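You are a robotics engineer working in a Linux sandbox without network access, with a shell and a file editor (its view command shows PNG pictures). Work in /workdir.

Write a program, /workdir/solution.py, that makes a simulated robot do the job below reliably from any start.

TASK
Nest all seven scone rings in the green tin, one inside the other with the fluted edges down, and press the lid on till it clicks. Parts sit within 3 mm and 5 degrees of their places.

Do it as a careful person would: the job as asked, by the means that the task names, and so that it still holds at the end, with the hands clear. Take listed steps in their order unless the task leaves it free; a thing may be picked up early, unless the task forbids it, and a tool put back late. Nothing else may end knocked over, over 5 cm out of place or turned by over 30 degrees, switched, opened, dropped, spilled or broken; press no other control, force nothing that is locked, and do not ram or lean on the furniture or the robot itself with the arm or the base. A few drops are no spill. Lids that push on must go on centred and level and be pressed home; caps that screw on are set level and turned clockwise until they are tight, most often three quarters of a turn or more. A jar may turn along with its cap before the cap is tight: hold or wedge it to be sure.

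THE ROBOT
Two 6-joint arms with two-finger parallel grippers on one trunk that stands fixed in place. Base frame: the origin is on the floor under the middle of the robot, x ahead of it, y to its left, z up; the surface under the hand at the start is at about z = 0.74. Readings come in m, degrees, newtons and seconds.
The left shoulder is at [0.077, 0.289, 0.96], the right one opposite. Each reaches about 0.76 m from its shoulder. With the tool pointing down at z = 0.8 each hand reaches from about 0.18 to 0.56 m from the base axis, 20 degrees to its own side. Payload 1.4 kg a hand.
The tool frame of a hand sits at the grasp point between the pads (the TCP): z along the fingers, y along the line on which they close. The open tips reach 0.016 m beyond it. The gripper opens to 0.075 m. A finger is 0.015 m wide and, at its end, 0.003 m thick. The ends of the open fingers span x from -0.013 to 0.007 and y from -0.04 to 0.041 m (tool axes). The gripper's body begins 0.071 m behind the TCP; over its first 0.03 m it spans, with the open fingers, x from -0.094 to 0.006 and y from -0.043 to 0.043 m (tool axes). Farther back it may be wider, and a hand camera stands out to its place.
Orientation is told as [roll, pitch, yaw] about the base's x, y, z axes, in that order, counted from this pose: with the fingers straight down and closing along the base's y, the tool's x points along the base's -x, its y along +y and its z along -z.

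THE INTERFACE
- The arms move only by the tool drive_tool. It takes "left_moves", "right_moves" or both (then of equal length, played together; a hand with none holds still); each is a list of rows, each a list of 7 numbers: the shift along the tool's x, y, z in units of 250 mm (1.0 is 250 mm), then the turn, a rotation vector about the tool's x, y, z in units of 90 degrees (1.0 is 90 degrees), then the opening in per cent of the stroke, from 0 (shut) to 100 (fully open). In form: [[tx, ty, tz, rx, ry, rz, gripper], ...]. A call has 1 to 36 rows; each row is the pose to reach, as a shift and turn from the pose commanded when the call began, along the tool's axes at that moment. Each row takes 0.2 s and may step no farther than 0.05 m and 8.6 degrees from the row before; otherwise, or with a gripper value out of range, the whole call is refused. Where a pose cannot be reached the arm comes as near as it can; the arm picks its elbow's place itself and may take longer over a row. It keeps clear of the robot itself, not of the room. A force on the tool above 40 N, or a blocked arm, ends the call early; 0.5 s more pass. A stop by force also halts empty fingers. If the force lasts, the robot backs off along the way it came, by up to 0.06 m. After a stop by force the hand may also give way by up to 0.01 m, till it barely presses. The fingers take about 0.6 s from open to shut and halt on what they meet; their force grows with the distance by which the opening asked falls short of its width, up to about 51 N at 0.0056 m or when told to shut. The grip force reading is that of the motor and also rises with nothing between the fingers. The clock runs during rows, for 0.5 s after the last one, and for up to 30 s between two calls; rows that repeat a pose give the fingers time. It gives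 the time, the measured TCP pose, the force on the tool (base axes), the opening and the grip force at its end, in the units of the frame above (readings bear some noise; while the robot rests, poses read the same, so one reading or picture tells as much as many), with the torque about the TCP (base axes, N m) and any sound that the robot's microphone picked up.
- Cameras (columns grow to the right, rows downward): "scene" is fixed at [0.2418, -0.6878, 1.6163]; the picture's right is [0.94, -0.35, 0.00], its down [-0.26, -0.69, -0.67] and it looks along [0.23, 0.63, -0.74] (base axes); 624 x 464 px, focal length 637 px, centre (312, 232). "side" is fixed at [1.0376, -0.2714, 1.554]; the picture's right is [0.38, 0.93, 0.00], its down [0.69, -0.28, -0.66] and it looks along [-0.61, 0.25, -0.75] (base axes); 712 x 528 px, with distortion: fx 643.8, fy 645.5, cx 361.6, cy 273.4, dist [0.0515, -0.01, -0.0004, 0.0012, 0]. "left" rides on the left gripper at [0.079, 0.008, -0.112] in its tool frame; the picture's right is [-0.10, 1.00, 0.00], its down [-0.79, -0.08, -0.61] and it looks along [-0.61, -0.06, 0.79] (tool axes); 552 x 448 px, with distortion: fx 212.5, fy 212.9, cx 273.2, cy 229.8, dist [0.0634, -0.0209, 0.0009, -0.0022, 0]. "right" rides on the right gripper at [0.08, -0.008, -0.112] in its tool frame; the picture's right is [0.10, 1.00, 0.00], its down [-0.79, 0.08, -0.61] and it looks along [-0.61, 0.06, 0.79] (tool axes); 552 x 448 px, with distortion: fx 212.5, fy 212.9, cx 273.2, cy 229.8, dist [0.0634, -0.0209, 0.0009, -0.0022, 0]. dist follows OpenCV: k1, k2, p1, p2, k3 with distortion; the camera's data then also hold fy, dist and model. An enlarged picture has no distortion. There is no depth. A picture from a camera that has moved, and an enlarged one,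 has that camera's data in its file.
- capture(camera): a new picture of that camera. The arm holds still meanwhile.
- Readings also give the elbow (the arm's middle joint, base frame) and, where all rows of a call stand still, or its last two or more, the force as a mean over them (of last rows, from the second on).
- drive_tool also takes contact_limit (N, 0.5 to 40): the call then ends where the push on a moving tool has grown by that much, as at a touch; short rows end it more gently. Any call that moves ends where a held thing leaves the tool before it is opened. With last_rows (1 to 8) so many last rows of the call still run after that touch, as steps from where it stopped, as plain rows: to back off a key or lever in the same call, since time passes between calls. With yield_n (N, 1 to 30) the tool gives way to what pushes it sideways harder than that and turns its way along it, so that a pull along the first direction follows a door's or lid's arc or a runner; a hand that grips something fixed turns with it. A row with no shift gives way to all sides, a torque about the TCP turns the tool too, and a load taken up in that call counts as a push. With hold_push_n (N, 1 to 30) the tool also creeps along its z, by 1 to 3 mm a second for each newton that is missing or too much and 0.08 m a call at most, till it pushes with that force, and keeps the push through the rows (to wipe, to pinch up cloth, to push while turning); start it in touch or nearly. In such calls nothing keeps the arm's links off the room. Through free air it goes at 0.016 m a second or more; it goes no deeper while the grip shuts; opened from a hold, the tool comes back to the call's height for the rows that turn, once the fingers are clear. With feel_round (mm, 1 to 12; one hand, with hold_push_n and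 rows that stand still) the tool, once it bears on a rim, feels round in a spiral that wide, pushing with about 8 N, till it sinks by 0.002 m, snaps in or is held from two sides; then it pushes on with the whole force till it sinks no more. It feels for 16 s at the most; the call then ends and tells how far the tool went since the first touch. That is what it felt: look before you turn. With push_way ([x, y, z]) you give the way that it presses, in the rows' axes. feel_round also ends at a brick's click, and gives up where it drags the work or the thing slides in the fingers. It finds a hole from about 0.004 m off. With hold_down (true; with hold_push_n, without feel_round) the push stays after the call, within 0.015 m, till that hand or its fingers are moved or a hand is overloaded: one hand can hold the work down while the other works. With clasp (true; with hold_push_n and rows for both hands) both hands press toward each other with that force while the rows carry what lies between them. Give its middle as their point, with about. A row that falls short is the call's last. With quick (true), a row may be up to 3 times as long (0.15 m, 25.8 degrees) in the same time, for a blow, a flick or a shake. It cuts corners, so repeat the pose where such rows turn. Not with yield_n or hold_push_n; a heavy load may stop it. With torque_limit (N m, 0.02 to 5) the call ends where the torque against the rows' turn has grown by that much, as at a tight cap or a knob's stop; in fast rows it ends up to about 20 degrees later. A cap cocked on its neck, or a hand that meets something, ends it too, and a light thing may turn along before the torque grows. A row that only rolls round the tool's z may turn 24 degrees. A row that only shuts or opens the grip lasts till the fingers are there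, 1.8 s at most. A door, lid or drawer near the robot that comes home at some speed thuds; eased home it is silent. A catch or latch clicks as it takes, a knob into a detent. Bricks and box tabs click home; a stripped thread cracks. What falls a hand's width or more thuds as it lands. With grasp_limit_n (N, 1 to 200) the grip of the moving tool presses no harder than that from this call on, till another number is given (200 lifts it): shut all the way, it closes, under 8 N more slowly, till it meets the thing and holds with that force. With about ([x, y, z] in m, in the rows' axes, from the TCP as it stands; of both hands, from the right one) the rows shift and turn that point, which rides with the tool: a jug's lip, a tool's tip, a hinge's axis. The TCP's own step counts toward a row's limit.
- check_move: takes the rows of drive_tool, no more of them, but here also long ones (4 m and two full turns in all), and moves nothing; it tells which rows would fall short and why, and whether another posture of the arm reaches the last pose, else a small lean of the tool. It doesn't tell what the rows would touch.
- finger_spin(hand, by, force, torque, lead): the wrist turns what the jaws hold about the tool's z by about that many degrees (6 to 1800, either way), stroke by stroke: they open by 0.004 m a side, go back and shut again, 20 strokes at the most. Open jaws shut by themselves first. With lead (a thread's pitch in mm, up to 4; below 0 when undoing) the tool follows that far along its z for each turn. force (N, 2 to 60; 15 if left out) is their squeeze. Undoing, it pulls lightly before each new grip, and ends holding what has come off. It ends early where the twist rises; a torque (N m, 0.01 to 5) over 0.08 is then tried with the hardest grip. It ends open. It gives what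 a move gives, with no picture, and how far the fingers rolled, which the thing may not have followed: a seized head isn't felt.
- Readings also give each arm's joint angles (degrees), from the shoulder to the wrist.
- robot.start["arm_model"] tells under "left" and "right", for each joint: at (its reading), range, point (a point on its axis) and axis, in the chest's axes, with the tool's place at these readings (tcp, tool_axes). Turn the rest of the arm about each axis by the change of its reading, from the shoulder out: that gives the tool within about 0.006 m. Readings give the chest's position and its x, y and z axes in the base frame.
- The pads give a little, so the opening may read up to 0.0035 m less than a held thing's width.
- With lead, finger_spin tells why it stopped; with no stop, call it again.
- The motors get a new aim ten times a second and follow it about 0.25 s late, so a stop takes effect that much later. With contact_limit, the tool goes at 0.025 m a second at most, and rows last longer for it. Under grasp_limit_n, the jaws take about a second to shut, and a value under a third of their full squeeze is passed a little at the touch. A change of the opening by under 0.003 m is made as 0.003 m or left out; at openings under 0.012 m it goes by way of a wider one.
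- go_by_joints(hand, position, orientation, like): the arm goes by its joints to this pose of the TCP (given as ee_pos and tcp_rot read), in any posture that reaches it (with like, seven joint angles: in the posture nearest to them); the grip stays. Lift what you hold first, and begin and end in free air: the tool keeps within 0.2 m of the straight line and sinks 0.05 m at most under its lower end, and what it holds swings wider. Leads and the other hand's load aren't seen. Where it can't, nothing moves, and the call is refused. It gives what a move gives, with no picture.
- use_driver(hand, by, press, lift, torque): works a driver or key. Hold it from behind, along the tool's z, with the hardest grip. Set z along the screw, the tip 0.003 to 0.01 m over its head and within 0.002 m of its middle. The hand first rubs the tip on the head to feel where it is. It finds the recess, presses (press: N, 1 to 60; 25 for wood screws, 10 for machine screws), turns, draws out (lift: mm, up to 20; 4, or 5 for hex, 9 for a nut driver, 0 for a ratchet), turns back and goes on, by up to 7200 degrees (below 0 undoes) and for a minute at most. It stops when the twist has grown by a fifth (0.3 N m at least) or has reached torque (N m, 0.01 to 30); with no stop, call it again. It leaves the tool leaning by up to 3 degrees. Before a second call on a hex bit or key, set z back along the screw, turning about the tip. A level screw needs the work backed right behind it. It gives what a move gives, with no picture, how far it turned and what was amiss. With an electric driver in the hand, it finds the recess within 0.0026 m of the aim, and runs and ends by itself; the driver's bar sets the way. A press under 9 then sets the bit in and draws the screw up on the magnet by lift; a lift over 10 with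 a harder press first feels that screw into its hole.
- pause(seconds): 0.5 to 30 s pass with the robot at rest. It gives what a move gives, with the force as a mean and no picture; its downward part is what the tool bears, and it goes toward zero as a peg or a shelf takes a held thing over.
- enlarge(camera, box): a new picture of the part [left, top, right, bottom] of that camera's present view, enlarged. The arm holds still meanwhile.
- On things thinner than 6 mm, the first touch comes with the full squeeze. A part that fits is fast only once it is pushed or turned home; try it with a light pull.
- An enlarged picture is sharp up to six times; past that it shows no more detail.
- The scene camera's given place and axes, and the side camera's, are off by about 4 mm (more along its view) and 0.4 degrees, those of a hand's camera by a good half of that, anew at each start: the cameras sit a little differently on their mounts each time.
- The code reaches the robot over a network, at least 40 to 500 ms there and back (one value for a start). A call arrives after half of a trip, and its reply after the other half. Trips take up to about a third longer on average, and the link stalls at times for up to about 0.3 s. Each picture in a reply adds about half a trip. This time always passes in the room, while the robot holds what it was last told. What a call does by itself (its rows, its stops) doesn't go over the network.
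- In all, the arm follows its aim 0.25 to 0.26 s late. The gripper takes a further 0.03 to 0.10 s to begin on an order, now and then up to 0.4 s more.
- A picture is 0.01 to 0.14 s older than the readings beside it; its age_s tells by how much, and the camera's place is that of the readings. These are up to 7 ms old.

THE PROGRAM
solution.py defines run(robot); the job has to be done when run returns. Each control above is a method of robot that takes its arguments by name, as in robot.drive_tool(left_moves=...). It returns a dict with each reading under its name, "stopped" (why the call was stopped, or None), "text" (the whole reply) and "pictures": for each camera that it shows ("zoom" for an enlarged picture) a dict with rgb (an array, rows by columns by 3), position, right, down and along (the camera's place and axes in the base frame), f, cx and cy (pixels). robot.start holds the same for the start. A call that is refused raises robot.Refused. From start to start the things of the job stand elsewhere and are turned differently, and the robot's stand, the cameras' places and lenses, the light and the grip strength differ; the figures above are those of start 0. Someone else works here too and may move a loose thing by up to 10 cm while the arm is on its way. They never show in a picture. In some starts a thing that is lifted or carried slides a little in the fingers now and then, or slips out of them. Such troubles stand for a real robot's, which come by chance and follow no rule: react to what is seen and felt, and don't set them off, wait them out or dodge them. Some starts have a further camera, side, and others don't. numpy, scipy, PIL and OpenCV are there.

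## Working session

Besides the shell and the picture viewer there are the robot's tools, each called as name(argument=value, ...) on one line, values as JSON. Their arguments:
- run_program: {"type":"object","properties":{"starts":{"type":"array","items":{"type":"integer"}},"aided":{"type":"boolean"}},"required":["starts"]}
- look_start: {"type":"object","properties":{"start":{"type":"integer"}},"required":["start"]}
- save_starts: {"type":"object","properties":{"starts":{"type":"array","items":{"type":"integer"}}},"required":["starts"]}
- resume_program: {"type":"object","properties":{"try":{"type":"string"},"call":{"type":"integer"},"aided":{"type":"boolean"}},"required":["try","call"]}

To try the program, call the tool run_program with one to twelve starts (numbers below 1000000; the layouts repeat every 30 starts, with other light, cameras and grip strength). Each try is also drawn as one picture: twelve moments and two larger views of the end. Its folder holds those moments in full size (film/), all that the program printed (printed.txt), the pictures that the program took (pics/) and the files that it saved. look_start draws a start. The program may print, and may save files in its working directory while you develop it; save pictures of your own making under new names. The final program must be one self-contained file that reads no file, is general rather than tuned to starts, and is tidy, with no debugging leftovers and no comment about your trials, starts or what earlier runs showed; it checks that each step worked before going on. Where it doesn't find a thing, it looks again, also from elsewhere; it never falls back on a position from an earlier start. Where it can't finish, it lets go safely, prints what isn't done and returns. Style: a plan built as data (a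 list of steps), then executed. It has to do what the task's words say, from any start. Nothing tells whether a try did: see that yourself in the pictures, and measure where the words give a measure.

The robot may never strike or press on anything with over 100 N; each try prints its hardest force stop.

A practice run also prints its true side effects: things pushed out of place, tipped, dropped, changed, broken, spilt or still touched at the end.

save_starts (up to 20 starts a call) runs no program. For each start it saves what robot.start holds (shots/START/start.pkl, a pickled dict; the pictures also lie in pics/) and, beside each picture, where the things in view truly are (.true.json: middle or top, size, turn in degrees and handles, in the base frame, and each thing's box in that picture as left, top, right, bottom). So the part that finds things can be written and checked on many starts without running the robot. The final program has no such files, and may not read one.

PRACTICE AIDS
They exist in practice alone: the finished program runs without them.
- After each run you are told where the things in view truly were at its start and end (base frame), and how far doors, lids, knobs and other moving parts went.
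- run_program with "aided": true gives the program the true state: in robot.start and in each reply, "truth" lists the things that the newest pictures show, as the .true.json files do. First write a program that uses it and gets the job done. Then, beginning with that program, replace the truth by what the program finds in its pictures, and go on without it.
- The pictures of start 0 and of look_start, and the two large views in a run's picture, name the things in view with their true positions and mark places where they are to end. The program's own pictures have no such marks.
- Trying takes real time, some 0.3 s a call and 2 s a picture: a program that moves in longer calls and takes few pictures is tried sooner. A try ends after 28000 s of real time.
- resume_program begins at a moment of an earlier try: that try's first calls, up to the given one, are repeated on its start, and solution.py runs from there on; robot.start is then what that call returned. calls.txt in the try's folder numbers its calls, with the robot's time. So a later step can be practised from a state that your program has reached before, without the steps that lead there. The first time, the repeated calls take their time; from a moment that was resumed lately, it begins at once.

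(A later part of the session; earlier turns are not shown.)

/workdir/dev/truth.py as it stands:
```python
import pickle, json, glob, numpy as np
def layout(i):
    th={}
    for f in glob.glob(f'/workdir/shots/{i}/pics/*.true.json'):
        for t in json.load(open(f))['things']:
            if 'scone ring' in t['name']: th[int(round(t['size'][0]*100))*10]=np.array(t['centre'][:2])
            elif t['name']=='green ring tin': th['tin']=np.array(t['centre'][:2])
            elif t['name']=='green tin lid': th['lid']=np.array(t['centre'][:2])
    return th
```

```bash
cd /workdir; cat src/25_parts.py src/30_arm.py
```

```text
# ---------------------------------------------------------------------------------------------------------- parts

TIN_FLOOR = 4 * MM
LABEL_TOP, LABEL_BOTTOM = 27.3 * MM, 3 * MM
KNOB_WIDTH = 23 * MM
LID_SHUT = 31.5 * MM
ENOUGH_SUPPORT = {"ring": 0.42, "tin": 0.25, "lid": 0.22}


@dataclass(eq=False)
class Part:
    """A round thing. Its frame sits in the middle of its foot; rim is the radius and the height of its top edge."""
    name: str
    kind: str
    radius: float
    height: float
    rim: tuple
    place: np.ndarray = None

    def bounds(self, pose, margin=12 * MM):
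        return apply(pose, np.vstack([circle(self.radius + margin, z, 12) for z in (0, self.height)]))

    def displaced(self, pose, x):
        """The pose shifted by x[:3] and tilted by x[3:5] about the middle of the rim."""
        pivot = frame(UP * self.rim[1])
        return moved(pose @ pivot, x[:3], [x[3], x[4], 0]) @ inverse(pivot)

    def edges(self, eye):
        """The kinds and the points of the outlines that an eye sees, all in the part's frame."""
        near = bearing(eye)
        if self.kind == "ring":
            return [("ring", circle(*self.rim))]
        side = np.arccos(min(self.radius / length(eye[:2]), 0.9))
        if self.kind == "lid":
            return [("lid", arc(*self.rim, near + side, near - side + 2 * np.pi)),
                    ("lid", arc(self.rim[0], 0, near - side, near + side))]
        return [("tin", circle(*self.rim))] + [(kind, arc(self.radius, z, near - 0.85 * side, near + 0.85 * side))
                                               for kind, z in (("lid", LABEL_TOP), ("tin", LABEL_BOTTOM))]

    def hide(self, view, pose):
        """Marks what the part hides in a view."""
        top, bottom = (apply(pose, circle(self.radius, z, 24)) for z in (self.rim[1], 0))
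        if self.kind == "lid":
            view.cover(np.vstack([top, bottom]), 2 * MM)
        else:
            for index in range(24):
                view.cover(np.vstack([top[[index - 1, index]], bottom[[index - 1, index]]]), 2 * MM)


def scone_ring(diameter):
    radius, height = diameter * MM / 2, 32 * MM
    return Part(f"the {diameter} mm ring", "ring", radius, height, (radius - RIM, height - RIM))


@dataclass
class Sighting:
    """Where a part's foot is, how well the picture bears that out, and where the rings inside it stand."""
    pose: np.ndarray
    support: float
    inside: dict

    @property
    def point(self):
        return self.pose[:3, 3]


def refine(view, part, guess, spread=4 * MM, tilt=0.8 * DEG, inside=None, windows=(2.5, 1.5, 1, 0.7)):
    """Fits a part's outlines to a view. `inside` gives rings in it with their offsets and how sure those are."""
    inside = inside or {}
    eye = apply(inverse(guess), view.pose[:3, 3])
    edges = part.edges(eye)
    own = len(edges)
    for ring, (offset, _) in inside.items():
        rim = arc(*ring.rim, bearing(eye), bearing(eye) + 2 * np.pi) + apply(inverse(guess), guess[:3, 3] + np.r_[offset, TIN_FLOOR])
        crossing = rim + (eye - rim) * (part.height - rim[0, 2]) / (eye[2] - rim[0, 2])
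        edges.append(("ring", rim[length(crossing[:, :2]) < part.rim[0] - RIM]))

    def outlines(x):
        body = part.displaced(guess, x)
        shifts = np.vstack([np.zeros((own, 2)), x[5:].reshape(-1, 2)])
        return [apply(body, points) + np.r_[shift, 0] for (_, points), shift in zip(edges, shifts)]

    kinds = [kind for kind, _ in edges]
    spreads = np.r_[np.broadcast_to(spread, 3), tilt, tilt, np.repeat([doubt for _, doubt in inside.values()], 2)]
    x = view.fit(kinds, outlines, spreads, windows)
    responses = [view.responses(kind, points) for kind, points in zip(kinds, outlines(x))]
    return Sighting(part.displaced(guess, x), mean_support(np.concatenate(responses[:own]), 30),
                    {ring: (offset + shift, mean_support(seen, 12)) for (ring, (offset, _)), shift, seen
                     in zip(inside.items(), x[5:].reshape(-1, 2), responses[own:])})


def sharpen(view, part, pose, tilt):
    """A part's pose with its distance from the camera measured as well as can be."""
    if part.kind != "ring":
        return pose
    rim = circle(part.rim[0] + 0.1 * MM, part.rim[1], 160)
    return part.displaced(pose, view.fit_bead(lambda x: apply(part.displaced(pose, x), rim), [4 * MM] * 3 + [tilt] * 2))


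def mean_support(responses, least):
    return float(responses.sum() / max(len(responses), least))


def sight(view, part, guess, reach, rise=8 * MM, tilt=0.8 * DEG):
    """The best fit of a part within `reach` sideways and `rise` up or down from a guess."""
    eye = view.pose[:3, 3]
    plane = guess @ frame(UP * part.rim[1])
    share = rise / abs((eye - plane[:3, 3]) @ plane[:3, 2])
    scales = 1 + np.linspace(-share, share, 1 + 2 * round(share * part.rim[0] / (0.8 * MM))) * (share * part.rim[0] > 0.4 * MM)
    found = view.circles(part.kind, part.rim[0] * scales, plane, reach, 0.5 * MM if reach < 0.04 else MM, 2)
    likeliest = sorted([(score, eye + (centre - eye) / scale) for scale, circles in zip(scales, found) for score, centre in circles],
                       key=lambda candidate: -candidate[0])[:3]
    guesses = [guess] + [moved(guess, centre - plane[:3, 3]) for _, centre in likeliest]
    return max((refine(view, part, start, [4 * MM, 4 * MM, rise / 2], tilt) for start in guesses), key=lambda fit: fit.support)


# ----------------------------------------------------------------------------------------------------------- arms

JOINT_MARGINS = np.array([[5, 5, 28, 6, 5, 5], [5, 5, 12, 6, 5, 5]]).T * DEG
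STRAIGHT_ELBOW = 14 * DEG
NEAREST = 0.2
JOINT_DOUBT = 2.5 * DEG


class Trouble(Exception):
    """A step did not go as planned."""


class Arm:
    """One arm. Its poses are true ones: the readings corrected by the joints' offsets, as far as they are known."""

    def __init__(self, robot, name):
        self.robot, self.name = robot, name
        start = robot.start
        model = {key: np.array(value) for key, value in start["arm_model"][name].items()}
        chest = frame(start["chest position"], np.array(start["chest axes"]).T)
        self.real = length(model["axis"]) > 0.5
        self.points = apply(chest, model["point"][self.real])
        self.axes = model["axis"][self.real] @ chest[:3, :3].T
        self.limits = model["range"][self.real] * DEG
        self.model_joints = model["at"][self.real] * DEG
        self.model_pose = chest @ frame(model["tcp"], model["tool_axes"].T)
        self.base = self.points[0, :2]
        self.side = np.sign(self.base[1])
        self.offsets, self.doubt = np.zeros(6), np.eye(6) * JOINT_DOUBT ** 2
        self.take(start)
        self.aim, self.opening = self.reading, STROKE
        self.given_mount = inverse(self.reading) @ camera_pose(start["pictures"][name])
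        self.mount = self.given_mount

    def chain(self, joints):
        """The tool's pose at these joint angles, and its Jacobian."""
        motion, axes, points = np.eye(4), [], []
        for axis, point, angle in zip(self.axes, self.points, joints - self.model_joints):
            axes.append(motion[:3, :3] @ axis)
            points.append(apply(motion, point))
            rotation = turn(axis * angle)
            motion = motion @ frame(point - rotation @ point, rotation)
        pose = motion @ self.model_pose
        return pose, np.c_[np.cross(axes, pose[:3, 3] - np.array(points)), axes].T

    def solve(self, pose):
        """The joint angles with the elbow up that give this true pose, or None."""
        joints = np.array([0, 40, 80, 55, 90, 0]) * DEG
        joints[0] = bearing(pose[:2, 3] - self.base) * np.sign(self.axes[0, 2])
        for _ in range(20):
            reached, jacobian = self.chain(joints + self.offsets)
            miss = difference(pose, reached)
            if length(miss) < 0.5 * MM:
                return joints
            step = np.linalg.solve(jacobian.T @ jacobian + 1e-5 * np.eye(6), jacobian.T @ miss)
            joints = np.clip(joints + step / max(1, 2 * np.abs(step).max()), *self.limits.T)
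            joints[2] = max(joints[2], STRAIGHT_ELBOW + 4 * DEG)
        return None

    def reaches(self, pose):
        joints = self.solve(pose)
        return joints is not None and np.all(np.abs(joints[:, None] - self.limits) > JOINT_MARGINS)

    def stance(self, point, lean=0.0, twist=0.0):
        """The pose at this point with the fingers leaning away from the arm's base."""
        return frame(point, tool_axes(bearing(point[:2] - self.base) + twist, -lean))

    def polar(self, distance, angle, z, lean=0.0, twist=0.0):
        return self.stance(np.r_[self.base + distance * toward(angle), z], lean, twist)

    def error(self, joints, offsets=None):
        """The motion that takes a read pose to the true one."""
        return self.chain(joints + (self.offsets if offsets is None else offsets))[0] @ inverse(self.chain(joints)[0])

    @property
    def pose(self):
        return self.error(self.joints) @ self.reading

    @property
    def tip_height(self):
        return apply(self.pose, FINGERTIP)[2]

    def upright(self, foot):
        """The pose of a part that stands at this point, with its x away from the arm's base."""
        return frame(foot, turn(UP * bearing(foot[:2] - self.base)))

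    def sensitivity(self, point):
        """How a point that the hand's camera sees, and the level there, move with the joints' offsets."""
        pose, jacobian = self.chain(self.joints + self.offsets)
        return np.vstack([jacobian[:3] + np.cross(jacobian[3:].T, point - pose[:3, 3]).T, jacobian[3:5]])

    def learn(self, seen, foot, errors):
        """Corrects the offsets by a part that was seen in one pose and truly stands upright at `foot`."""
        rows = self.sensitivity(seen[:3, 3])
        gain = self.doubt @ rows.T @ np.linalg.inv(rows @ self.doubt @ rows.T + np.diag(np.square(errors)))
        step = gain @ np.r_[foot - seen[:3, 3], np.cross(seen[:3, 2], UP)[:2]]
        self.offsets, self.doubt = self.offsets + step, self.doubt - gain @ rows @ self.doubt
        return seen[:3, 3] + rows[:3] @ step

    def take(self, reply):
        roll, pitch, yaw = np.array(reply[self.name + "_tcp_rot"]) * DEG
        self.reading = frame(reply[self.name + "_ee_pos"], tool_axes(yaw, pitch, roll))
        self.joints = np.array(reply[self.name + "_joint angles"])[self.real] * DEG
        self.gap = reply[self.name + "_finger_gap"]
        self.force = np.array(reply[self.name + "_ft_force"])
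        self.reply = reply

    def drive(self, aims, opening=None):
        """Plays aims for the readings, one a row."""
        self.opening = self.opening if opening is None else float(np.clip(opening, 0, STROKE))
        for first in range(0, len(aims), 36):
            part = aims[first:first + 36]
            steps = [inverse(self.aim) @ aim for aim in part]
            rows = [[*step[:3, 3] / 0.25, *turn_vector(step[:3, :3]) / (90 * DEG), 100 * self.opening / STROKE] for step in steps]
            self.take(self.robot.drive_tool(**{self.name + "_moves": np.array(rows).tolist()}))
            self.aim = part[-1]
            ended = self.reply["stopped"] or ("out of reach" if "out of reach" in self.reply["text"] else None)
            if ended:
                self.aim = self.reading
                raise Trouble(f"the {self.name} arm stopped short ({ended})")

    def route(self, poses, pace):
        """Aims along straight lines through these true poses; the tool turns with its bearing from the base."""
        def radial(point):
            return turn(UP * bearing(point[:2] - self.base))

        aims, sag = [self.aim], np.clip(self.aim[2, 3] - self.reading[2, 3], 0, 12 * MM)
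        for pose in poses:
            joints = self.solve(pose)
            start, end = aims[-1], moved(inverse(self.error(self.joints if joints is None else joints)) @ pose, UP * sag)
            first, last = (radial(aim[:3, 3]).T @ aim[:3, :3] for aim in (start, end))
            points = np.linspace(start[:3, 3], end[:3, 3], 200)
            distances = length(points[:, :2] - self.base)
            widening = np.maximum(min(NEAREST, distances[0], distances[-1]) / distances, 1)
            points[:, :2] = self.base + (points[:, :2] - self.base) * widening[:, None]
            path = [frame(point, radial(point) @ turn(turn_vector(last @ first.T) * share) @ first)
                    for point, share in zip(points, np.linspace(0, 1, len(points)))]
            steps = np.array([difference(*pair) for pair in zip(path[1:], path)])
            effort = np.r_[0, np.cumsum(np.maximum(length(steps[:, :3]) / pace, length(steps[:, 3:]) / (7 * DEG)))]
            marks = np.linspace(0, effort[-1], int(effort[-1]) + 2)[1:-1]
            aims += [path[index] for index in np.searchsorted(effort, marks)] + [end]
        return aims[1:]

    def go(self, *poses, opening=None, pace=0.04):
        aims = self.route(poses, pace)
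        self.drive(aims + aims[-1:], opening)

    def nudge(self, shift, vector=np.zeros(3)):
        count = 2 + int(max(length(shift) / 0.012, length(vector) / (4 * DEG)))
        self.drive([moved(self.aim, shift * share, vector * share) for share in np.arange(1, count + 1) / count])

    def steer(self, goal):
        """Moves the aim by what still lies between the tool and a pose close by."""
        miss = difference(goal, self.pose)
        self.nudge(miss[:3], miss[3:] * (length(miss[3:]) > 1.2 * DEG))

    def grip(self, opening):
        self.drive([self.aim] * 2, opening)

    def look(self, points=None):
        """A view from the hand: enlarged around the given points, or else of everything."""
        if points is None:
            picture = mosaic(self.robot, self.name, 2)
        else:
            picture = enlarged(self.robot, self.name, View(self.robot.start["pictures"][self.name], self.pose @ self.mount), points)
        tool = self.error(self.joints) @ camera_pose(picture) @ inverse(self.given_mount)
        return View(picture, tool @ self.mount, tool)

    def mount_error(self):
        """How far the hand's camera sits from where it is thought to, by the open fingers in its picture."""
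        edges = finger_outlines(self.gap)
        view = self.look(apply(self.pose, np.vstack(edges)))
        return view.fit(["finger"] * len(edges), lambda x: [apply(view.tool, edge - x) for edge in edges],
                        [4 * MM] * 3, (8, 5, 3, 2, 1, 0.7, 0.7))

    def inspect(self, points=None):
        """A view in which the gripper itself is masked."""
        view = self.look(points)
        view.cover_gripper(self.gap)
        return view
```

```bash
cd /workdir; cat src/40_bench.py src/50_hands.py
```

```text
# ------------------------------------------------------------------------------------------------ finding the parts

FARTHEST = 0.8
TRAVEL_TIPS = TABLE + 0.09
LOOKOUT_Z = 0.93
SURE_HINT, FAINT_HINT = 0.38, 0.15

# Places for a hand that has no work: distance from its base, bearing toward the robot's middle, and height.
OUT_OF_THE_PICTURE = {"left": (0.22, 35 * DEG, 0.96), "right": (0.22, 35 * DEG, 0.96)}
OUT_OF_THE_WAY = {"left": (0.2, 0, 0.96), "right": (0.2, -30 * DEG, 0.96)}


class Bench:
    """The arms, and what is known of the parts' places."""

    def __init__(self, robot):
        self.robot = robot
        self.arms = [Arm(robot, name) for name in ("left", "right")]
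        self.tin = Part("the tin", "tin", 51 * MM, 40 * MM, (49.8 * MM, 39.8 * MM))
        self.lid = Part("the lid", "lid", 55 * MM, 33 * MM, (54.5 * MM, 10.5 * MM))
        self.rings = [scone_ring(diameter) for diameter in range(90, 20, -10)]
        self.standing = [self.tin, *self.rings, self.lid]
        self.hints = {part: [] for part in self.standing}
        self.bare = []
        self.calibrated, self.parked = set(), set()

    def known(self, besides=None):
        return [part for part in self.standing if part.place is not None and part is not besides]

    def room(self, part, places):
        """The gap between the part, were it at these places, and its nearest neighbour."""
        return np.min([length(places - other.place) - other.radius for other in self.known(part)] + [np.ones(places.shape[:-1])],
                      axis=0) - part.radius

    def nearest_arm(self, place):
        return min(self.arms, key=lambda arm: length(place - arm.base))

    def travel(self, arm, pose, opening=None):
        """Takes an empty hand to a pose, high over the parts."""
        def raised(low):
            return moved(low, UP * max(TRAVEL_TIPS - apply(low, FINGERTIP)[2], 0))

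        self.parked.discard(arm)
        if arm.tip_height < TRAVEL_TIPS - 0.02:
            arm.go(raised(arm.pose), pace=0.02)
        arm.go(raised(pose), pose, opening=opening)

    def park(self, arm, parks=OUT_OF_THE_WAY):
        distance, inward, z = parks[arm.name]
        self.travel(arm, arm.polar(distance, -arm.side * inward, z))
        if parks is OUT_OF_THE_WAY:
            self.parked.add(arm)

    def park_both(self, parks=OUT_OF_THE_WAY):
        for arm in sorted(self.arms, key=lambda arm: arm.side * arm.pose[1, 3]):
            if not (arm in self.parked and parks is OUT_OF_THE_WAY):
                self.park(arm, parks)

    def use(self, arm):
        """Clears the way for this arm, and calibrates it before its first work."""
        for other in set(self.arms) - self.parked - {arm}:
            self.park(other)
        if arm not in self.calibrated:
            self.calibrate(arm)

    def note_hints(self, view, parts, middle, half):
        """Adds the places where a view suggests these parts; a place that two views suggest gains."""
        for kind in ENOUGH_SUPPORT:
            group = [part for part in parts if part.kind == kind]
            if not group:
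                continue
            plane = frame(np.r_[middle, TABLE + group[0].rim[1]])
            for part, circles in zip(group, view.circles(kind, [part.rim[0] for part in group], plane, half, MM, 4)):
                old = self.hints[part]
                new = [(score, centre[:2]) for score, centre in circles
                       if score > FAINT_HINT and length(centre[:2] - self.nearest_arm(centre[:2]).base) < FARTHEST]
                both = [(max(a, b) + min(a, b) / 3, (p + q) / 2) for a, p in old for b, q in new if length(p - q) < 0.025]
                self.hints[part] = distinct(old + new + both, 0.025)

    def survey(self, parts, parks):
        """Looks for these parts with the fixed cameras."""
        self.park_both(parks)
        self.hints.update({part: [] for part in parts})
        for camera in sorted(set(self.robot.start["pictures"]) - {arm.name for arm in self.arms}):
            self.note_hints(View(mosaic(self.robot, camera, 3)), parts, [0.5, 0.1], 0.6)

    def look_over(self):
        for parks in (OUT_OF_THE_PICTURE, OUT_OF_THE_WAY):
            missing = [part for part in self.standing if part.place is None]
            self.survey(missing, parks)
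            for part in missing:
                if part is not self.lid and self.hints[part] and self.hints[part][0][0] > SURE_HINT:
                    part.place = self.hints[part].pop(0)[1]
            if len(self.known()) >= 4:
                return
        raise Trouble("the fixed cameras show too few of the parts")

    def lookout(self, arm, place, twist=0.0):
        """A high pose with a clear view of a place. The arm swings out no farther than parts are known to lie."""
        bearings = [bearing(spot - arm.base) for spot in self.bare + [part.place for part in self.known()]] + [0]
        heading = toward(np.clip(bearing(place - arm.base), min(bearings), max(bearings)))
        for distance in np.linspace(np.clip(length(place - arm.base) - 0.07, 0.24, 0.5), 0.24, 6):
            way = place - arm.base - (distance - 0.1) * heading
            lean = np.clip(np.arctan2(length(way), 0.27) - 20 * DEG, 0, 35 * DEG)
            pose = frame(np.r_[arm.base + distance * heading, LOOKOUT_Z], tool_axes(bearing(way), -lean) @ turn(UP * twist))
            if arm.reaches(pose):
                break
        return pose

    def glance(self, arm, part, place, twist=0.0):
        """Looks at a place from above. Returns where the part stands there, or None; what is seen tunes the arm."""
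        self.travel(arm, self.lookout(arm, place, twist), STROKE)
        foot = np.r_[place, TABLE]
        rows = arm.sensitivity(foot)
        doubts = np.sqrt(np.diag(rows @ arm.doubt @ rows.T))
        reach = 25 * MM + 1.5 * doubts[:2].max()
        view = arm.inspect(part.bounds(frame(foot), reach))
        seen = sight(view, part, frame(foot), reach, min(8 * MM + 2 * doubts[2], 20 * MM), 3 * DEG)
        if seen.support < ENOUGH_SUPPORT[part.kind] or abs(seen.point[2] - TABLE) > 10 * MM + 2 * doubts[2]:
            return None
        tilt = 0.4 * DEG + 0.02 * DEG / part.radius
        sideways = 5 * MM if length(seen.point[:2] - place) < 12 * MM + 3 * doubts[:2].max() else 1.0
        return arm.learn(sharpen(view, part, seen.pose, 3 * DEG), foot, [sideways, sideways, 3 * MM, tilt, tilt])[:2]

    def calibrate(self, arm):
        """Finds where the hand's camera sits, and the joints' offsets from how it sees the parts."""
        parts = sorted(self.known(self.lid), key=lambda part: length(part.place - arm.base))[:6]
        errors, twists = [], np.array([20, 0, -20]) * DEG
        for twist in twists:
            self.travel(arm, self.lookout(arm, parts[0].place, twist), STROKE)
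            errors.append(arm.mount_error())
        arm.mount = frame(np.median(errors, axis=0)) @ arm.mount
        sightings = 0
        for _, part, twist in zip(range(9), itertools.cycle(parts), itertools.cycle(twists[::-1])):
            sightings += self.glance(arm, part, part.place, twist) is not None
            if sightings == 4:
                return self.calibrated.add(arm)
        raise Trouble(f"the {arm.name} hand's camera does not show the parts where they should be")

    def scan(self, part, place):
        """Looks for a part all round a place with a hand's camera."""
        arm = self.nearest_arm(place)
        self.use(arm)
        self.travel(arm, self.lookout(arm, place), 0)
        self.hints[part] = []
        self.note_hints(arm.inspect(), [part], place, 0.3)

    def guesses(self, part):
        """Places where a part may be, from ever more thorough looks."""
        def hinted():
            hints, self.hints[part] = self.hints[part], []
            return [place for _, place in hints if self.room(part, place) > -5 * MM][:2]

        last = part.place
        if last is not None:
            yield last
            self.scan(part, last)
        yield from hinted()
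        for parks in (OUT_OF_THE_WAY, OUT_OF_THE_PICTURE):
            self.survey([part], parks)
            yield from hinted()
        for _, place in distinct([(other.radius, other.place) for other in self.known(part)] + [(0, spot) for spot in self.bare], 0.12):
            self.scan(part, place)
            yield from hinted()

    def find(self, part):
        for guess in self.guesses(part):
            arm = self.nearest_arm(guess)
            self.use(arm)
            place = self.glance(arm, part, guess)
            if place is not None and self.room(part, place) > -5 * MM:
                part.place = place
                return self.bare.append(place)
        raise Trouble(f"{part.name} is nowhere to be seen")

    def find_all(self):
        unknown = [part for part in self.standing if part.place is None]
        for part in sorted(self.known(), key=lambda part: part.place[1]) + unknown:
            self.find(part)
# ------------------------------------------------------------------------------------------------ handling the parts

CARRY = 58 * MM
WIDEST_ACROSS = 62 * MM
LEANS = np.arange(12, 44, 2) * DEG
LEAST_LID_LEAN = 20 * DEG


class Grasp:
    """One way to take a part: a lid by its knob, a narrow ring across, a wide one by its wall on the given side.

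    `hold` is the part's pose in the tool's frame; `grip_height` is how far over its foot the lowest fingertip is.
    """

    def __init__(self, arm, part, lean, side, deep=False):
        self.arm, self.part, self.support = arm, part, 0.0
        self.by_wall = part.kind != "lid" and 2 * part.radius > WIDEST_ACROSS
        if part.kind == "lid":
            self.width, self.opening, waist, tips = KNOB_WIDTH, 45 * MM, 26 * MM, 16 * MM
        else:
            self.width = 2 * RIM if self.by_wall else 2 * part.radius
            self.opening = self.width + (14 if self.by_wall else 12) * MM
            waist, tips = part.rim[1], part.height - (12 if deep else 8 if self.by_wall else 7) * MM
        self.across = side * part.rim[0] * self.by_wall
        axes = tool_axes(0, -lean)
        front, back = (finger_corners(0, 1, FINGER_HEIGHTS[:2])[corners] @ axes.T for corners in ([0, 4], [0, 2, 6]))
        middle = np.mean([np.interp(front[0, 2] + waist - tips, edge[:, 2], edge[:, 0]) for edge in (front, back)])
        self.hold = inverse(frame([-middle, self.across, tips - front[0, 2]], axes))

    @property
    def grip_height(self):
        return apply(inverse(self.hold), FINGERTIP)[2]

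    def tool(self, foot):
        """The tool's pose that has the part upright at this point."""
        return self.arm.upright(foot) @ inverse(self.hold)

    def closed_on_it(self):
        return max(self.width - 4.5 * MM, 0.2 * MM) < self.arm.gap < self.width + 2 * MM

    def note_hold(self, view, before):
        """Measures how the part hangs once it is lifted; `before` is its pose in the tool's frame as the fingers shut."""
        guess = view.tool @ frame(UP * 0 + [0, self.hold[1, 3] - before[1, 3], 0]) @ before
        seen = sight(view, self.part, guess, 6 * MM, 4 * MM, 2 * DEG)
        if seen.support < 0.75 * ENOUGH_SUPPORT[self.part.kind]:
            raise Trouble(f"{self.part.name} does not show between the fingers")
        pose = sharpen(view, self.part, seen.pose, 2 * DEG)
        if self.part.kind == "ring" and not self.by_wall:
            rim, earlier = (apply(body, UP * self.part.rim[1]) for body in (pose, guess))
            ray = unit(rim - view.pose[:3, 3])
            pose = moved(pose, 0.75 * ray * (earlier - rim)[2] / ray[2])
        self.hold = inverse(view.tool) @ pose
        self.support = refine(view, self.part, pose, MM, DEG, windows=(1, 0.7)).support

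    def check_hold(self, view):
        """Makes sure that the part still hangs as it did, and masks it in the view."""
        seen = refine(view, self.part, view.tool @ self.hold, MM, DEG, windows=(1.5, 1, 0.7))
        if not self.closed_on_it() or seen.support < 0.55 * self.support:
            raise Trouble(f"{self.part.name} has slipped")
        self.part.hide(view, view.tool @ self.hold)


def close_in(arm, measure, stages):
    """Steers down to the pose that measure() gives, through (height over it, sideways tolerance) stages in mm."""
    goal = measure()
    for height, tolerance in np.array(stages) * MM:
        for leniency in (1, 1, 1.3, 1.6, 2):
            arm.steer(moved(goal, UP * height))
            goal = measure()
            miss = difference(moved(goal, UP * height), arm.pose)
            if length(miss[:2]) < tolerance * leniency and abs(miss[2]) < (tolerance + MM) * leniency:
                break
        else:
            raise Trouble(f"the {arm.name} hand does not settle where it should")


class Hands(Bench):
    """Picks parts up and puts them down."""

    def __init__(self, robot):
        super().__init__(robot)
        self.held = None
        self.ranges = np.array([self.range(lean) for lean in LEANS])

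    def range(self, lean):
        """How far from its base an arm can work with this lean."""
        arm, near, far = self.arms[0], 0.35, FARTHEST
        while far - near > 2 * MM:
            middle = (near + far) / 2
            fits = all(arm.reaches(arm.polar(middle, 0, TABLE + z, lean)) for z in (0.035, 0.11))
            near, far = (middle, far) if fits else (near, middle)
        return near - 3 * MM

    def lean(self, arm, part, *places):
        """The least lean with which the arm handles the part at all these places; infinite if there is none."""
        distance = np.max([length(place - arm.base) for place in places], axis=0)
        lean = np.r_[LEANS, np.inf][np.searchsorted(self.ranges, distance)]
        return np.maximum(lean, LEAST_LID_LEAN * (part is self.lid))

    def pick(self, arm, part, lean, deep=False):
        self.use(arm)
        foot = np.r_[part.place, TABLE]
        leftward = arm.upright(foot)[:2, 1]
        side = max((arm.side, -arm.side), key=lambda side: min(self.room(part, part.place + 0.02 * side * leftward), 5 * MM))
        grasp = Grasp(arm, part, lean, side, deep)
        clearance = (part.height - grasp.grip_height) / MM
        self.travel(arm, grasp.tool(foot + UP * (clearance + 40) * MM), grasp.opening)
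        sightings = []

        def measure():
            last = sightings[-1][1].point if sightings else foot
            reach = 10 * MM if sightings else 22 * MM
            view = arm.inspect(part.bounds(frame(last), reach))
            seen = sight(view, part, arm.upright(last), reach, 4 * MM if sightings else 12 * MM)
            if seen.support < ENOUGH_SUPPORT[part.kind]:
                raise Trouble(f"{part.name} is no longer where it was")
            seen.pose = sharpen(view, part, seen.pose, 0.8 * DEG)
            sightings.append((view, seen))
            return grasp.tool(seen.point)

        close_in(arm, measure, [(clearance + 22, 6), (clearance + 6, 2.5), (3, 3), (0, 1.5)])
        view, seen = sightings[-1]
        part.place, self.held = seen.point[:2], grasp
        arm.grip(0)
        if not grasp.closed_on_it():
            raise Trouble(f"the fingers missed {part.name}")
        arm.steer(grasp.tool(seen.point + UP * CARRY))
        grasp.note_hold(arm.inspect(part.bounds(arm.pose @ grasp.hold)), inverse(view.tool) @ seen.pose)
        return grasp

    def carry(self, grasp, place, height=CARRY):
        arm = grasp.arm
        if (arm.pose @ grasp.hold)[2, 3] < TABLE + CARRY - 8 * MM:
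            arm.steer(grasp.tool(np.r_[(arm.pose @ grasp.hold)[:2, 3], TABLE + CARRY]))
        arm.go(grasp.tool(np.r_[place, TABLE + height]), pace=0.03)

    def let_go(self, grasp, wider):
        """Opens the fingers by so much and lifts them clear."""
        grasp.arm.grip(grasp.arm.gap + wider)
        self.held = None
        grasp.arm.nudge(UP * (grasp.part.height - grasp.grip_height + 22 * MM))

    def put_down(self, grasp, place):
        arm, part = grasp.arm, grasp.part
        self.carry(grasp, place)
        part.place = place
        for height in (20 * MM, 6 * MM, -7 * MM):
            arm.steer(grasp.tool(np.r_[place, TABLE + height]))
        self.let_go(grasp, 10 * MM)

    def stopover(self, part, arm, most_lean):
        """A free spot among the parts that this arm reaches, from which a hand takes the part to the tin most upright."""
        hull = cv2.convexHull(np.float32(self.bare))
        spots = np.array([spot for spot in itertools.product(np.arange(0.2, 0.7, 0.01), np.arange(-0.6, 0.7, 0.01))
                          if cv2.pointPolygonTest(hull, spot, True) > -0.02])
        spots = spots[(self.room(part, spots) > 15 * MM) & (self.lean(arm, part, spots) <= most_lean)
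                      & (length(spots - arm.base) > 0.38)]
        if not len(spots):
            raise Trouble(f"there is no room to put {part.name} down")
        onward = np.min([self.lean(other, part, spots, np.tile(self.tin.place, (len(spots), 1))) for other in self.arms], axis=0)
        cost = (onward / DEG + self.lean(arm, part, spots) / (4 * DEG) + length(spots - part.place) / 0.05
                - np.minimum(self.room(part, spots), 0.04) / (3 * MM))
        return spots[cost.argmin()]
```

```bash
cd /workdir; cat src/60_job.py src/90_run.py dev/x_spy.py
```

```text
# -------------------------------------------------------------------------------------------------------- the job

MOST_LEAN_AT_TIN = 30 * DEG
TIP_CLEARANCE = 2.5 * MM
HARDEST_PRESS = 37.0


class Job(Hands):
    """Fills the tin and shuts it. `nested` has each ring in the tin with its offset from the middle."""

    def __init__(self, robot):
        super().__init__(robot)
        self.nested = {}
        self.lost = None

    def fetch(self, part):
        """Picks a part up with a hand that can bring it to the tin, by way of a stopover if need be."""
        if self.lost is part:
            self.find(part)
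        self.lost = part
        for _ in range(3):
            arm = min(self.arms, key=lambda arm: (self.lean(arm, part, part.place, self.tin.place), length(self.tin.place - arm.base)))
            lean = self.lean(arm, part, part.place, self.tin.place)
            if lean <= max(MOST_LEAN_AT_TIN, self.lean(self.nearest_arm(self.tin.place), part, self.tin.place)) < np.inf:
                return self.pick(arm, part, lean)
            arm = self.nearest_arm(part.place)
            if self.lean(arm, part, part.place) > LEANS[-1]:
                raise Trouble(f"{part.name} is out of reach")
            spot = self.stopover(part, arm, max(self.lean(arm, part, part.place), MOST_LEAN_AT_TIN))
            self.put_down(self.pick(arm, part, self.lean(arm, part, part.place, spot), deep=True), spot)
        raise Trouble(f"no hand can take {part.name} to the tin")

    def view_tin(self, arm, last, grasp=None, newcomer=None):
        """A sighting of the tin with the rings in it, near the last one if there was one."""
        foot = last.point if last else np.r_[self.tin.place, TABLE]
        points = self.tin.bounds(frame(foot), 6 * MM if last else 20 * MM)
        if grasp:
            points = np.vstack([points, grasp.part.bounds(arm.pose @ grasp.hold, 4 * MM)])
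        view = arm.inspect(points)
        if grasp:
            grasp.check_hold(view)
        if last:
            seen = refine(view, self.tin, frame(foot), 3 * MM, windows=(4, 2.5, 1.5, 1))
        else:
            seen = sight(view, self.tin, frame(foot), 22 * MM, 12 * MM)
        inside = {ring: (offset, 0.5 * MM) for ring, offset in self.nested.items()}
        seen = refine(view, self.tin, seen.pose, 2 * MM, inside={**inside, **(newcomer or {})}, windows=(2, 1.5, 1, 0.7))
        if seen.support < ENOUGH_SUPPORT["tin"]:
            raise Trouble("the tin is not where it was")
        self.tin.place = seen.point[:2]
        return seen

    def nest(self, ring):
        grasp = self.fetch(ring)
        arm = grasp.arm
        self.carry(grasp, self.tin.place)
        outer = next(reversed(self.nested), None)
        mouth = TIN_FLOOR + outer.height if outer else self.tin.height
        release = mouth + TIP_CLEARANCE - grasp.grip_height
        middle = self.nested[outer] / 3 if outer else np.zeros(2)
        sightings = [None]

        def measure():
            sightings.append(self.view_tin(arm, sightings[-1], grasp))
            return grasp.tool(sightings[-1].point + np.r_[middle, release])

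        entry = (mouth - release) / MM
        close_in(arm, measure, [(entry + 10, 3), (entry + 3, 1), (entry - 6, 2), (6, 1.5), (0, 0.7)])
        self.let_go(grasp, 6 * MM)
        seen = self.view_tin(arm, sightings[-1], newcomer={ring: (middle, 2 * MM)})
        if seen.inside[ring][1] < 0.35:
            raise Trouble(f"{ring.name} is not seated in the tin")
        self.standing.remove(ring)
        self.nested = {each: offset for each, (offset, _) in seen.inside.items()}

    def shut(self):
        grasp = self.fetch(self.lid)
        arm = grasp.arm
        self.carry(grasp, self.tin.place, CARRY + 25 * MM)
        sightings = [None]

        def measure():
            sightings.append(self.view_tin(arm, sightings[-1], grasp))
            return grasp.tool(sightings[-1].point + UP * self.tin.height)

        close_in(arm, measure, [(25, 4), (10, 2), (3, 0.7)])
        start, clicked = arm.pose[:3, 3], False
        for _ in range(30):
            arm.nudge(np.r_[0.7 * (start - arm.pose[:3, 3])[:2], -3 * MM])
            clicked = "snap" in str(arm.reply.get("heard"))
            if clicked or arm.force[2] > HARDEST_PRESS:
                break
        arm.nudge(UP * (arm.reading[2, 3] - arm.aim[2, 3]))
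        self.let_go(grasp, 16 * MM)
        if not clicked:
            raise Trouble("the lid did not click")
        arm.inspect(self.lid.bounds(moved(sightings[-1].pose, UP * 0.02), 0.02))

    def back_off(self):
        """After trouble: stands what is still in the hand back where it came from."""
        grasp, self.held = self.held, None
        if grasp and grasp.closed_on_it():
            self.put_down(grasp, grasp.part.place)
        elif grasp:
            self.let_go(grasp, 0)
# ------------------------------------------------------------------------------------------------------- the plan

ATTEMPTS = 4


def make_plan(job):
    """The steps in their order, each as (what it does, its method, the method's arguments)."""
    return [("look over the table", job.look_over, ()),
            ("make sure of each part's place", job.find_all, ()),
            *[(f"nest {ring.name}", job.nest, (ring,)) for ring in job.rings],
            ("press the lid on", job.shut, ()),
            ("take the hands clear", job.park_both, ())]


def succeeds(job, name, action, arguments=()):
    try:
        action(*arguments)
        return True
    except (Trouble, job.robot.Refused) as trouble:
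        print(f"Could not {name}: {trouble}.")
        return False


def run(robot):
    job = Job(robot)
    plan = make_plan(job)
    for index, step in enumerate(plan):
        for _ in range(ATTEMPTS):
            if succeeds(job, *step):
                break
            succeeds(job, "back off", job.back_off)
        else:
            succeeds(job, "take the hands clear", job.park_both)
            print("Not done: " + "; ".join(name for name, _, _ in plan[index:]) + ".")
            return
    print("All seven rings are nested in the tin and the lid has clicked on.")


# ---- dev wrapper
import pickle,sys,time,traceback
np.set_printoptions(precision=1,suppress=True,linewidth=200)
def things(truth):
    th={}
    for t in truth or []:
        if 'scone ring' in t['name']: th[int(round(max(t['size'][:2])*100))*10]=t
        elif t['name']=='green ring tin': th['tin']=t
        elif t['name']=='green tin lid': th['lid']=t
    return th
class Spy:
    def __init__(s,robot): s._r=robot; s.start=robot.start; s.Refused=robot.Refused; s.n=0; s.pics=0; s.truth=things(robot.start.get('truth')); s.log=[]; s.lines=[]; s.views=[]
    def __getattr__(s,k):
        f=getattr(s._r,k)
        def g(**kw):
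            r=f(**kw); s.n+=1; s.pics+=len(r.get('pictures',{}))
            if r.get('pictures'): s.truth.update(things(r.get('truth')))
            for p in r.get('pictures',{}).values(): p['n']=s.pics
            s.log.append((s.n,k,kw,{**{a:b for a,b in r.items() if a not in('pictures',)},'pictures':{c:{a:b for a,b in p.items() if a!='rgb'} for c,p in r.get('pictures',{}).items()}}))
            return r
        return g
SPY=[None]
def say(*a): SPY[0].lines.append('%3d '%SPY[0].n+' '.join(str(x) for x in a))
key=lambda p: p.kind if p.kind!='ring' else round(p.radius*2000)
def true(p):
    t=SPY[0].truth.get(key(p)); return np.array(t['centre']) if t else np.full(3,np.nan)
def wrap(cls,name,after):
    f=getattr(cls,name)
    def g(*a,**k):
        r=f(*a,**k); after(r,*a,**k); return r
    setattr(cls,name,g)
def keep(view,**kw): SPY[0].views.append(dict(call=SPY[0].n,pic=view.picture.get('n'),meta={k:v for k,v in view.picture.items() if k!='rgb'},pose=view.pose,tool=view.tool,truth=dict(SPY[0].truth),**kw))
_sight=sight
def sight(view,part,guess,*a,**k):
    s=_sight(view,part,guess,*a,**k); who=sys._getframe(1).f_code.co_name
    say('  sight',who,key(part),'sup %.2f'%s.support,'d',(s.point-guess[:3,3])*1000,'z %.1f'%((s.point[2]-TABLE)*1000),'tilt',s.pose[:2,2]/DEG,'vs true',(s.point-true(part))[:2]*1000)
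    keep(view,tag=who,k=key(part),guess=guess,found=s.pose,args=a); return s
def _tin(s,job,arm,last,grasp=None,newcomer=None):
    o=''
    if grasp:
        h=arm.pose@grasp.hold; c=apply(h,UP*grasp.part.height/2)-apply(s.pose,UP*.02); t=true(grasp.part)-true(job.tin)
        o='foot %s err %s tilt %s/%s'%((h[:3,3]-s.point)*1000,(c-t)*1000,h[:2,2]/DEG,SPY[0].truth.get(key(grasp.part),{}).get('tilt'))
    else: o=' '.join('%d:%s/%s(%.2f)'%(key(r),f*1000,(true(r)-true(job.tin))[:2]*1000,u) for r,(f,u) in s.inside.items())
    say('  tin sup %.2f z %.1f'%(s.support,(s.point[2]-TABLE)*1000),'tilt',s.pose[:2,2]/DEG,o)
wrap(Job,'view_tin',_tin)
wrap(Arm,'learn',lambda r,arm,*a: say('  learn',arm.name,arm.offsets/DEG))
wrap(Bench,'calibrate',lambda r,b,arm: say('calibrated',arm.name,(arm.mount@inverse(arm.given_mount))[:3,3]*1000))
wrap(Hands,'pick',lambda g,b,arm,part,lean,deep=False: say('picked',key(part),arm.name,'lean %.0f gap %.1f grip_height %.1f sup %.2f'%(lean/DEG,arm.gap*1000,g.grip_height*1000,g.support),'tilt',(arm.pose@g.hold)[:2,2]/DEG))
wrap(Hands,'put_down',lambda r,b,g,place: say('put down',key(g.part),place*1000))
wrap(Arm,'inspect',lambda v,arm,points=None: keep(v,tag='inspect',who=sys._getframe(2).f_code.co_name,gap=arm.gap))
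_run=run; _print=print
def print(*a): say('!!',*a); _print(SPY[0].n,*a)
def run(robot):
    SPY[0]=robot=Spy(robot)
    try: _run(robot)
    finally:
        pickle.dump((robot.log,robot.views),open('log.pkl','wb')); open('trace.txt','w').write('\n'.join(robot.lines)+'\n')
```

```bash
cd /workdir; ls -d runs/* | tail -40; for d in runs/016_* runs/018*; do echo $d $(stat -c %y $d/printed.txt | cut -c12-19) $(wc -l < $d/calls.txt) $(ls $d/pics | wc -l); done; ls runs/018_start58; du -sh runs; df -h /workdir | tail -1; cat dev/lib.py dev/kept.py
```

```text
runs/005_start11
runs/005_start15
runs/006_start15
runs/007_start15
runs/008_start28
runs/009_start28
runs/010_start1
runs/010_start15
runs/010_start2
runs/010_start28
runs/011_start1
runs/011_start15
runs/011_start2
runs/011_start28
runs/012_start1
runs/012_start28
runs/012_start5
runs/012_start7
runs/013_start28
runs/013_start5
runs/014_start2
runs/014_start28
runs/014_start5
runs/014_start9
runs/015_start30
runs/015_start34
runs/016_start30
runs/016_start31
runs/016_start33
runs/016_start34
runs/016_start36
runs/016_start38
runs/016_start40
runs/016_start42
runs/016_start45
runs/016_start49
runs/017_start30
runs/017_start41
runs/017_start58
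runs/018_start58
runs/016_start30 07:52:07 48 78
runs/016_start31 07:53:20 48 78
runs/016_start33 07:53:21 48 78
runs/016_start34 07:52:44 48 78
runs/016_start36 07:52:11 48 78
runs/016_start38 07:52:43 48 78
runs/016_start40 07:52:08 48 78
runs/016_start42 07:52:08 48 78
runs/016_start45 07:52:41 48 78
runs/016_start49 07:52:43 48 78
runs/018_start58 08:54:22 350 338
calls.txt
film
film.png
log.pkl
pics
printed.txt
solution.py
trace.txt
749M	runs
/dev/vda        252G  2.4G   79G   3% /
import glob,sys,pickle,json,os
for f in sorted(glob.glob('/workdir/src/[1-8]*.py')): exec(compile(open(f).read(),f,'exec'))
np.set_printoptions(precision=1,suppress=True,linewidth=200)
sys.path.insert(0,'/workdir/dev')
from truth import layout
class Stub:
    class Refused(Exception): pass
    def __init__(s,i): s.start=pickle.load(open(f'/workdir/shots/{i}/start.pkl','rb'))
def others(i):
    th={}
    for f in glob.glob(f'/workdir/shots/{i}/pics/*.true.json'):
        for t in json.load(open(f))['things']:
            if 'scone ring' not in t['name'] and 'green' not in t['name']: th[t['name']]=t
    return th
import pickle,glob,os,json,numpy as np
from PIL import Image
def load(run):
    log,views=pickle.load(open(f'/workdir/runs/{run}/log.pkl','rb'))
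    fs=sorted(f for f in glob.glob(f'/workdir/runs/{run}/pics/*.png') if not os.path.basename(f).startswith('000'))
    for v in views:
        v['file']=fs[v['pic']-1]
    return log,views
def pic(v):
    return dict(v['meta'],rgb=np.array(Image.open(v['file']).convert('RGB')))
```

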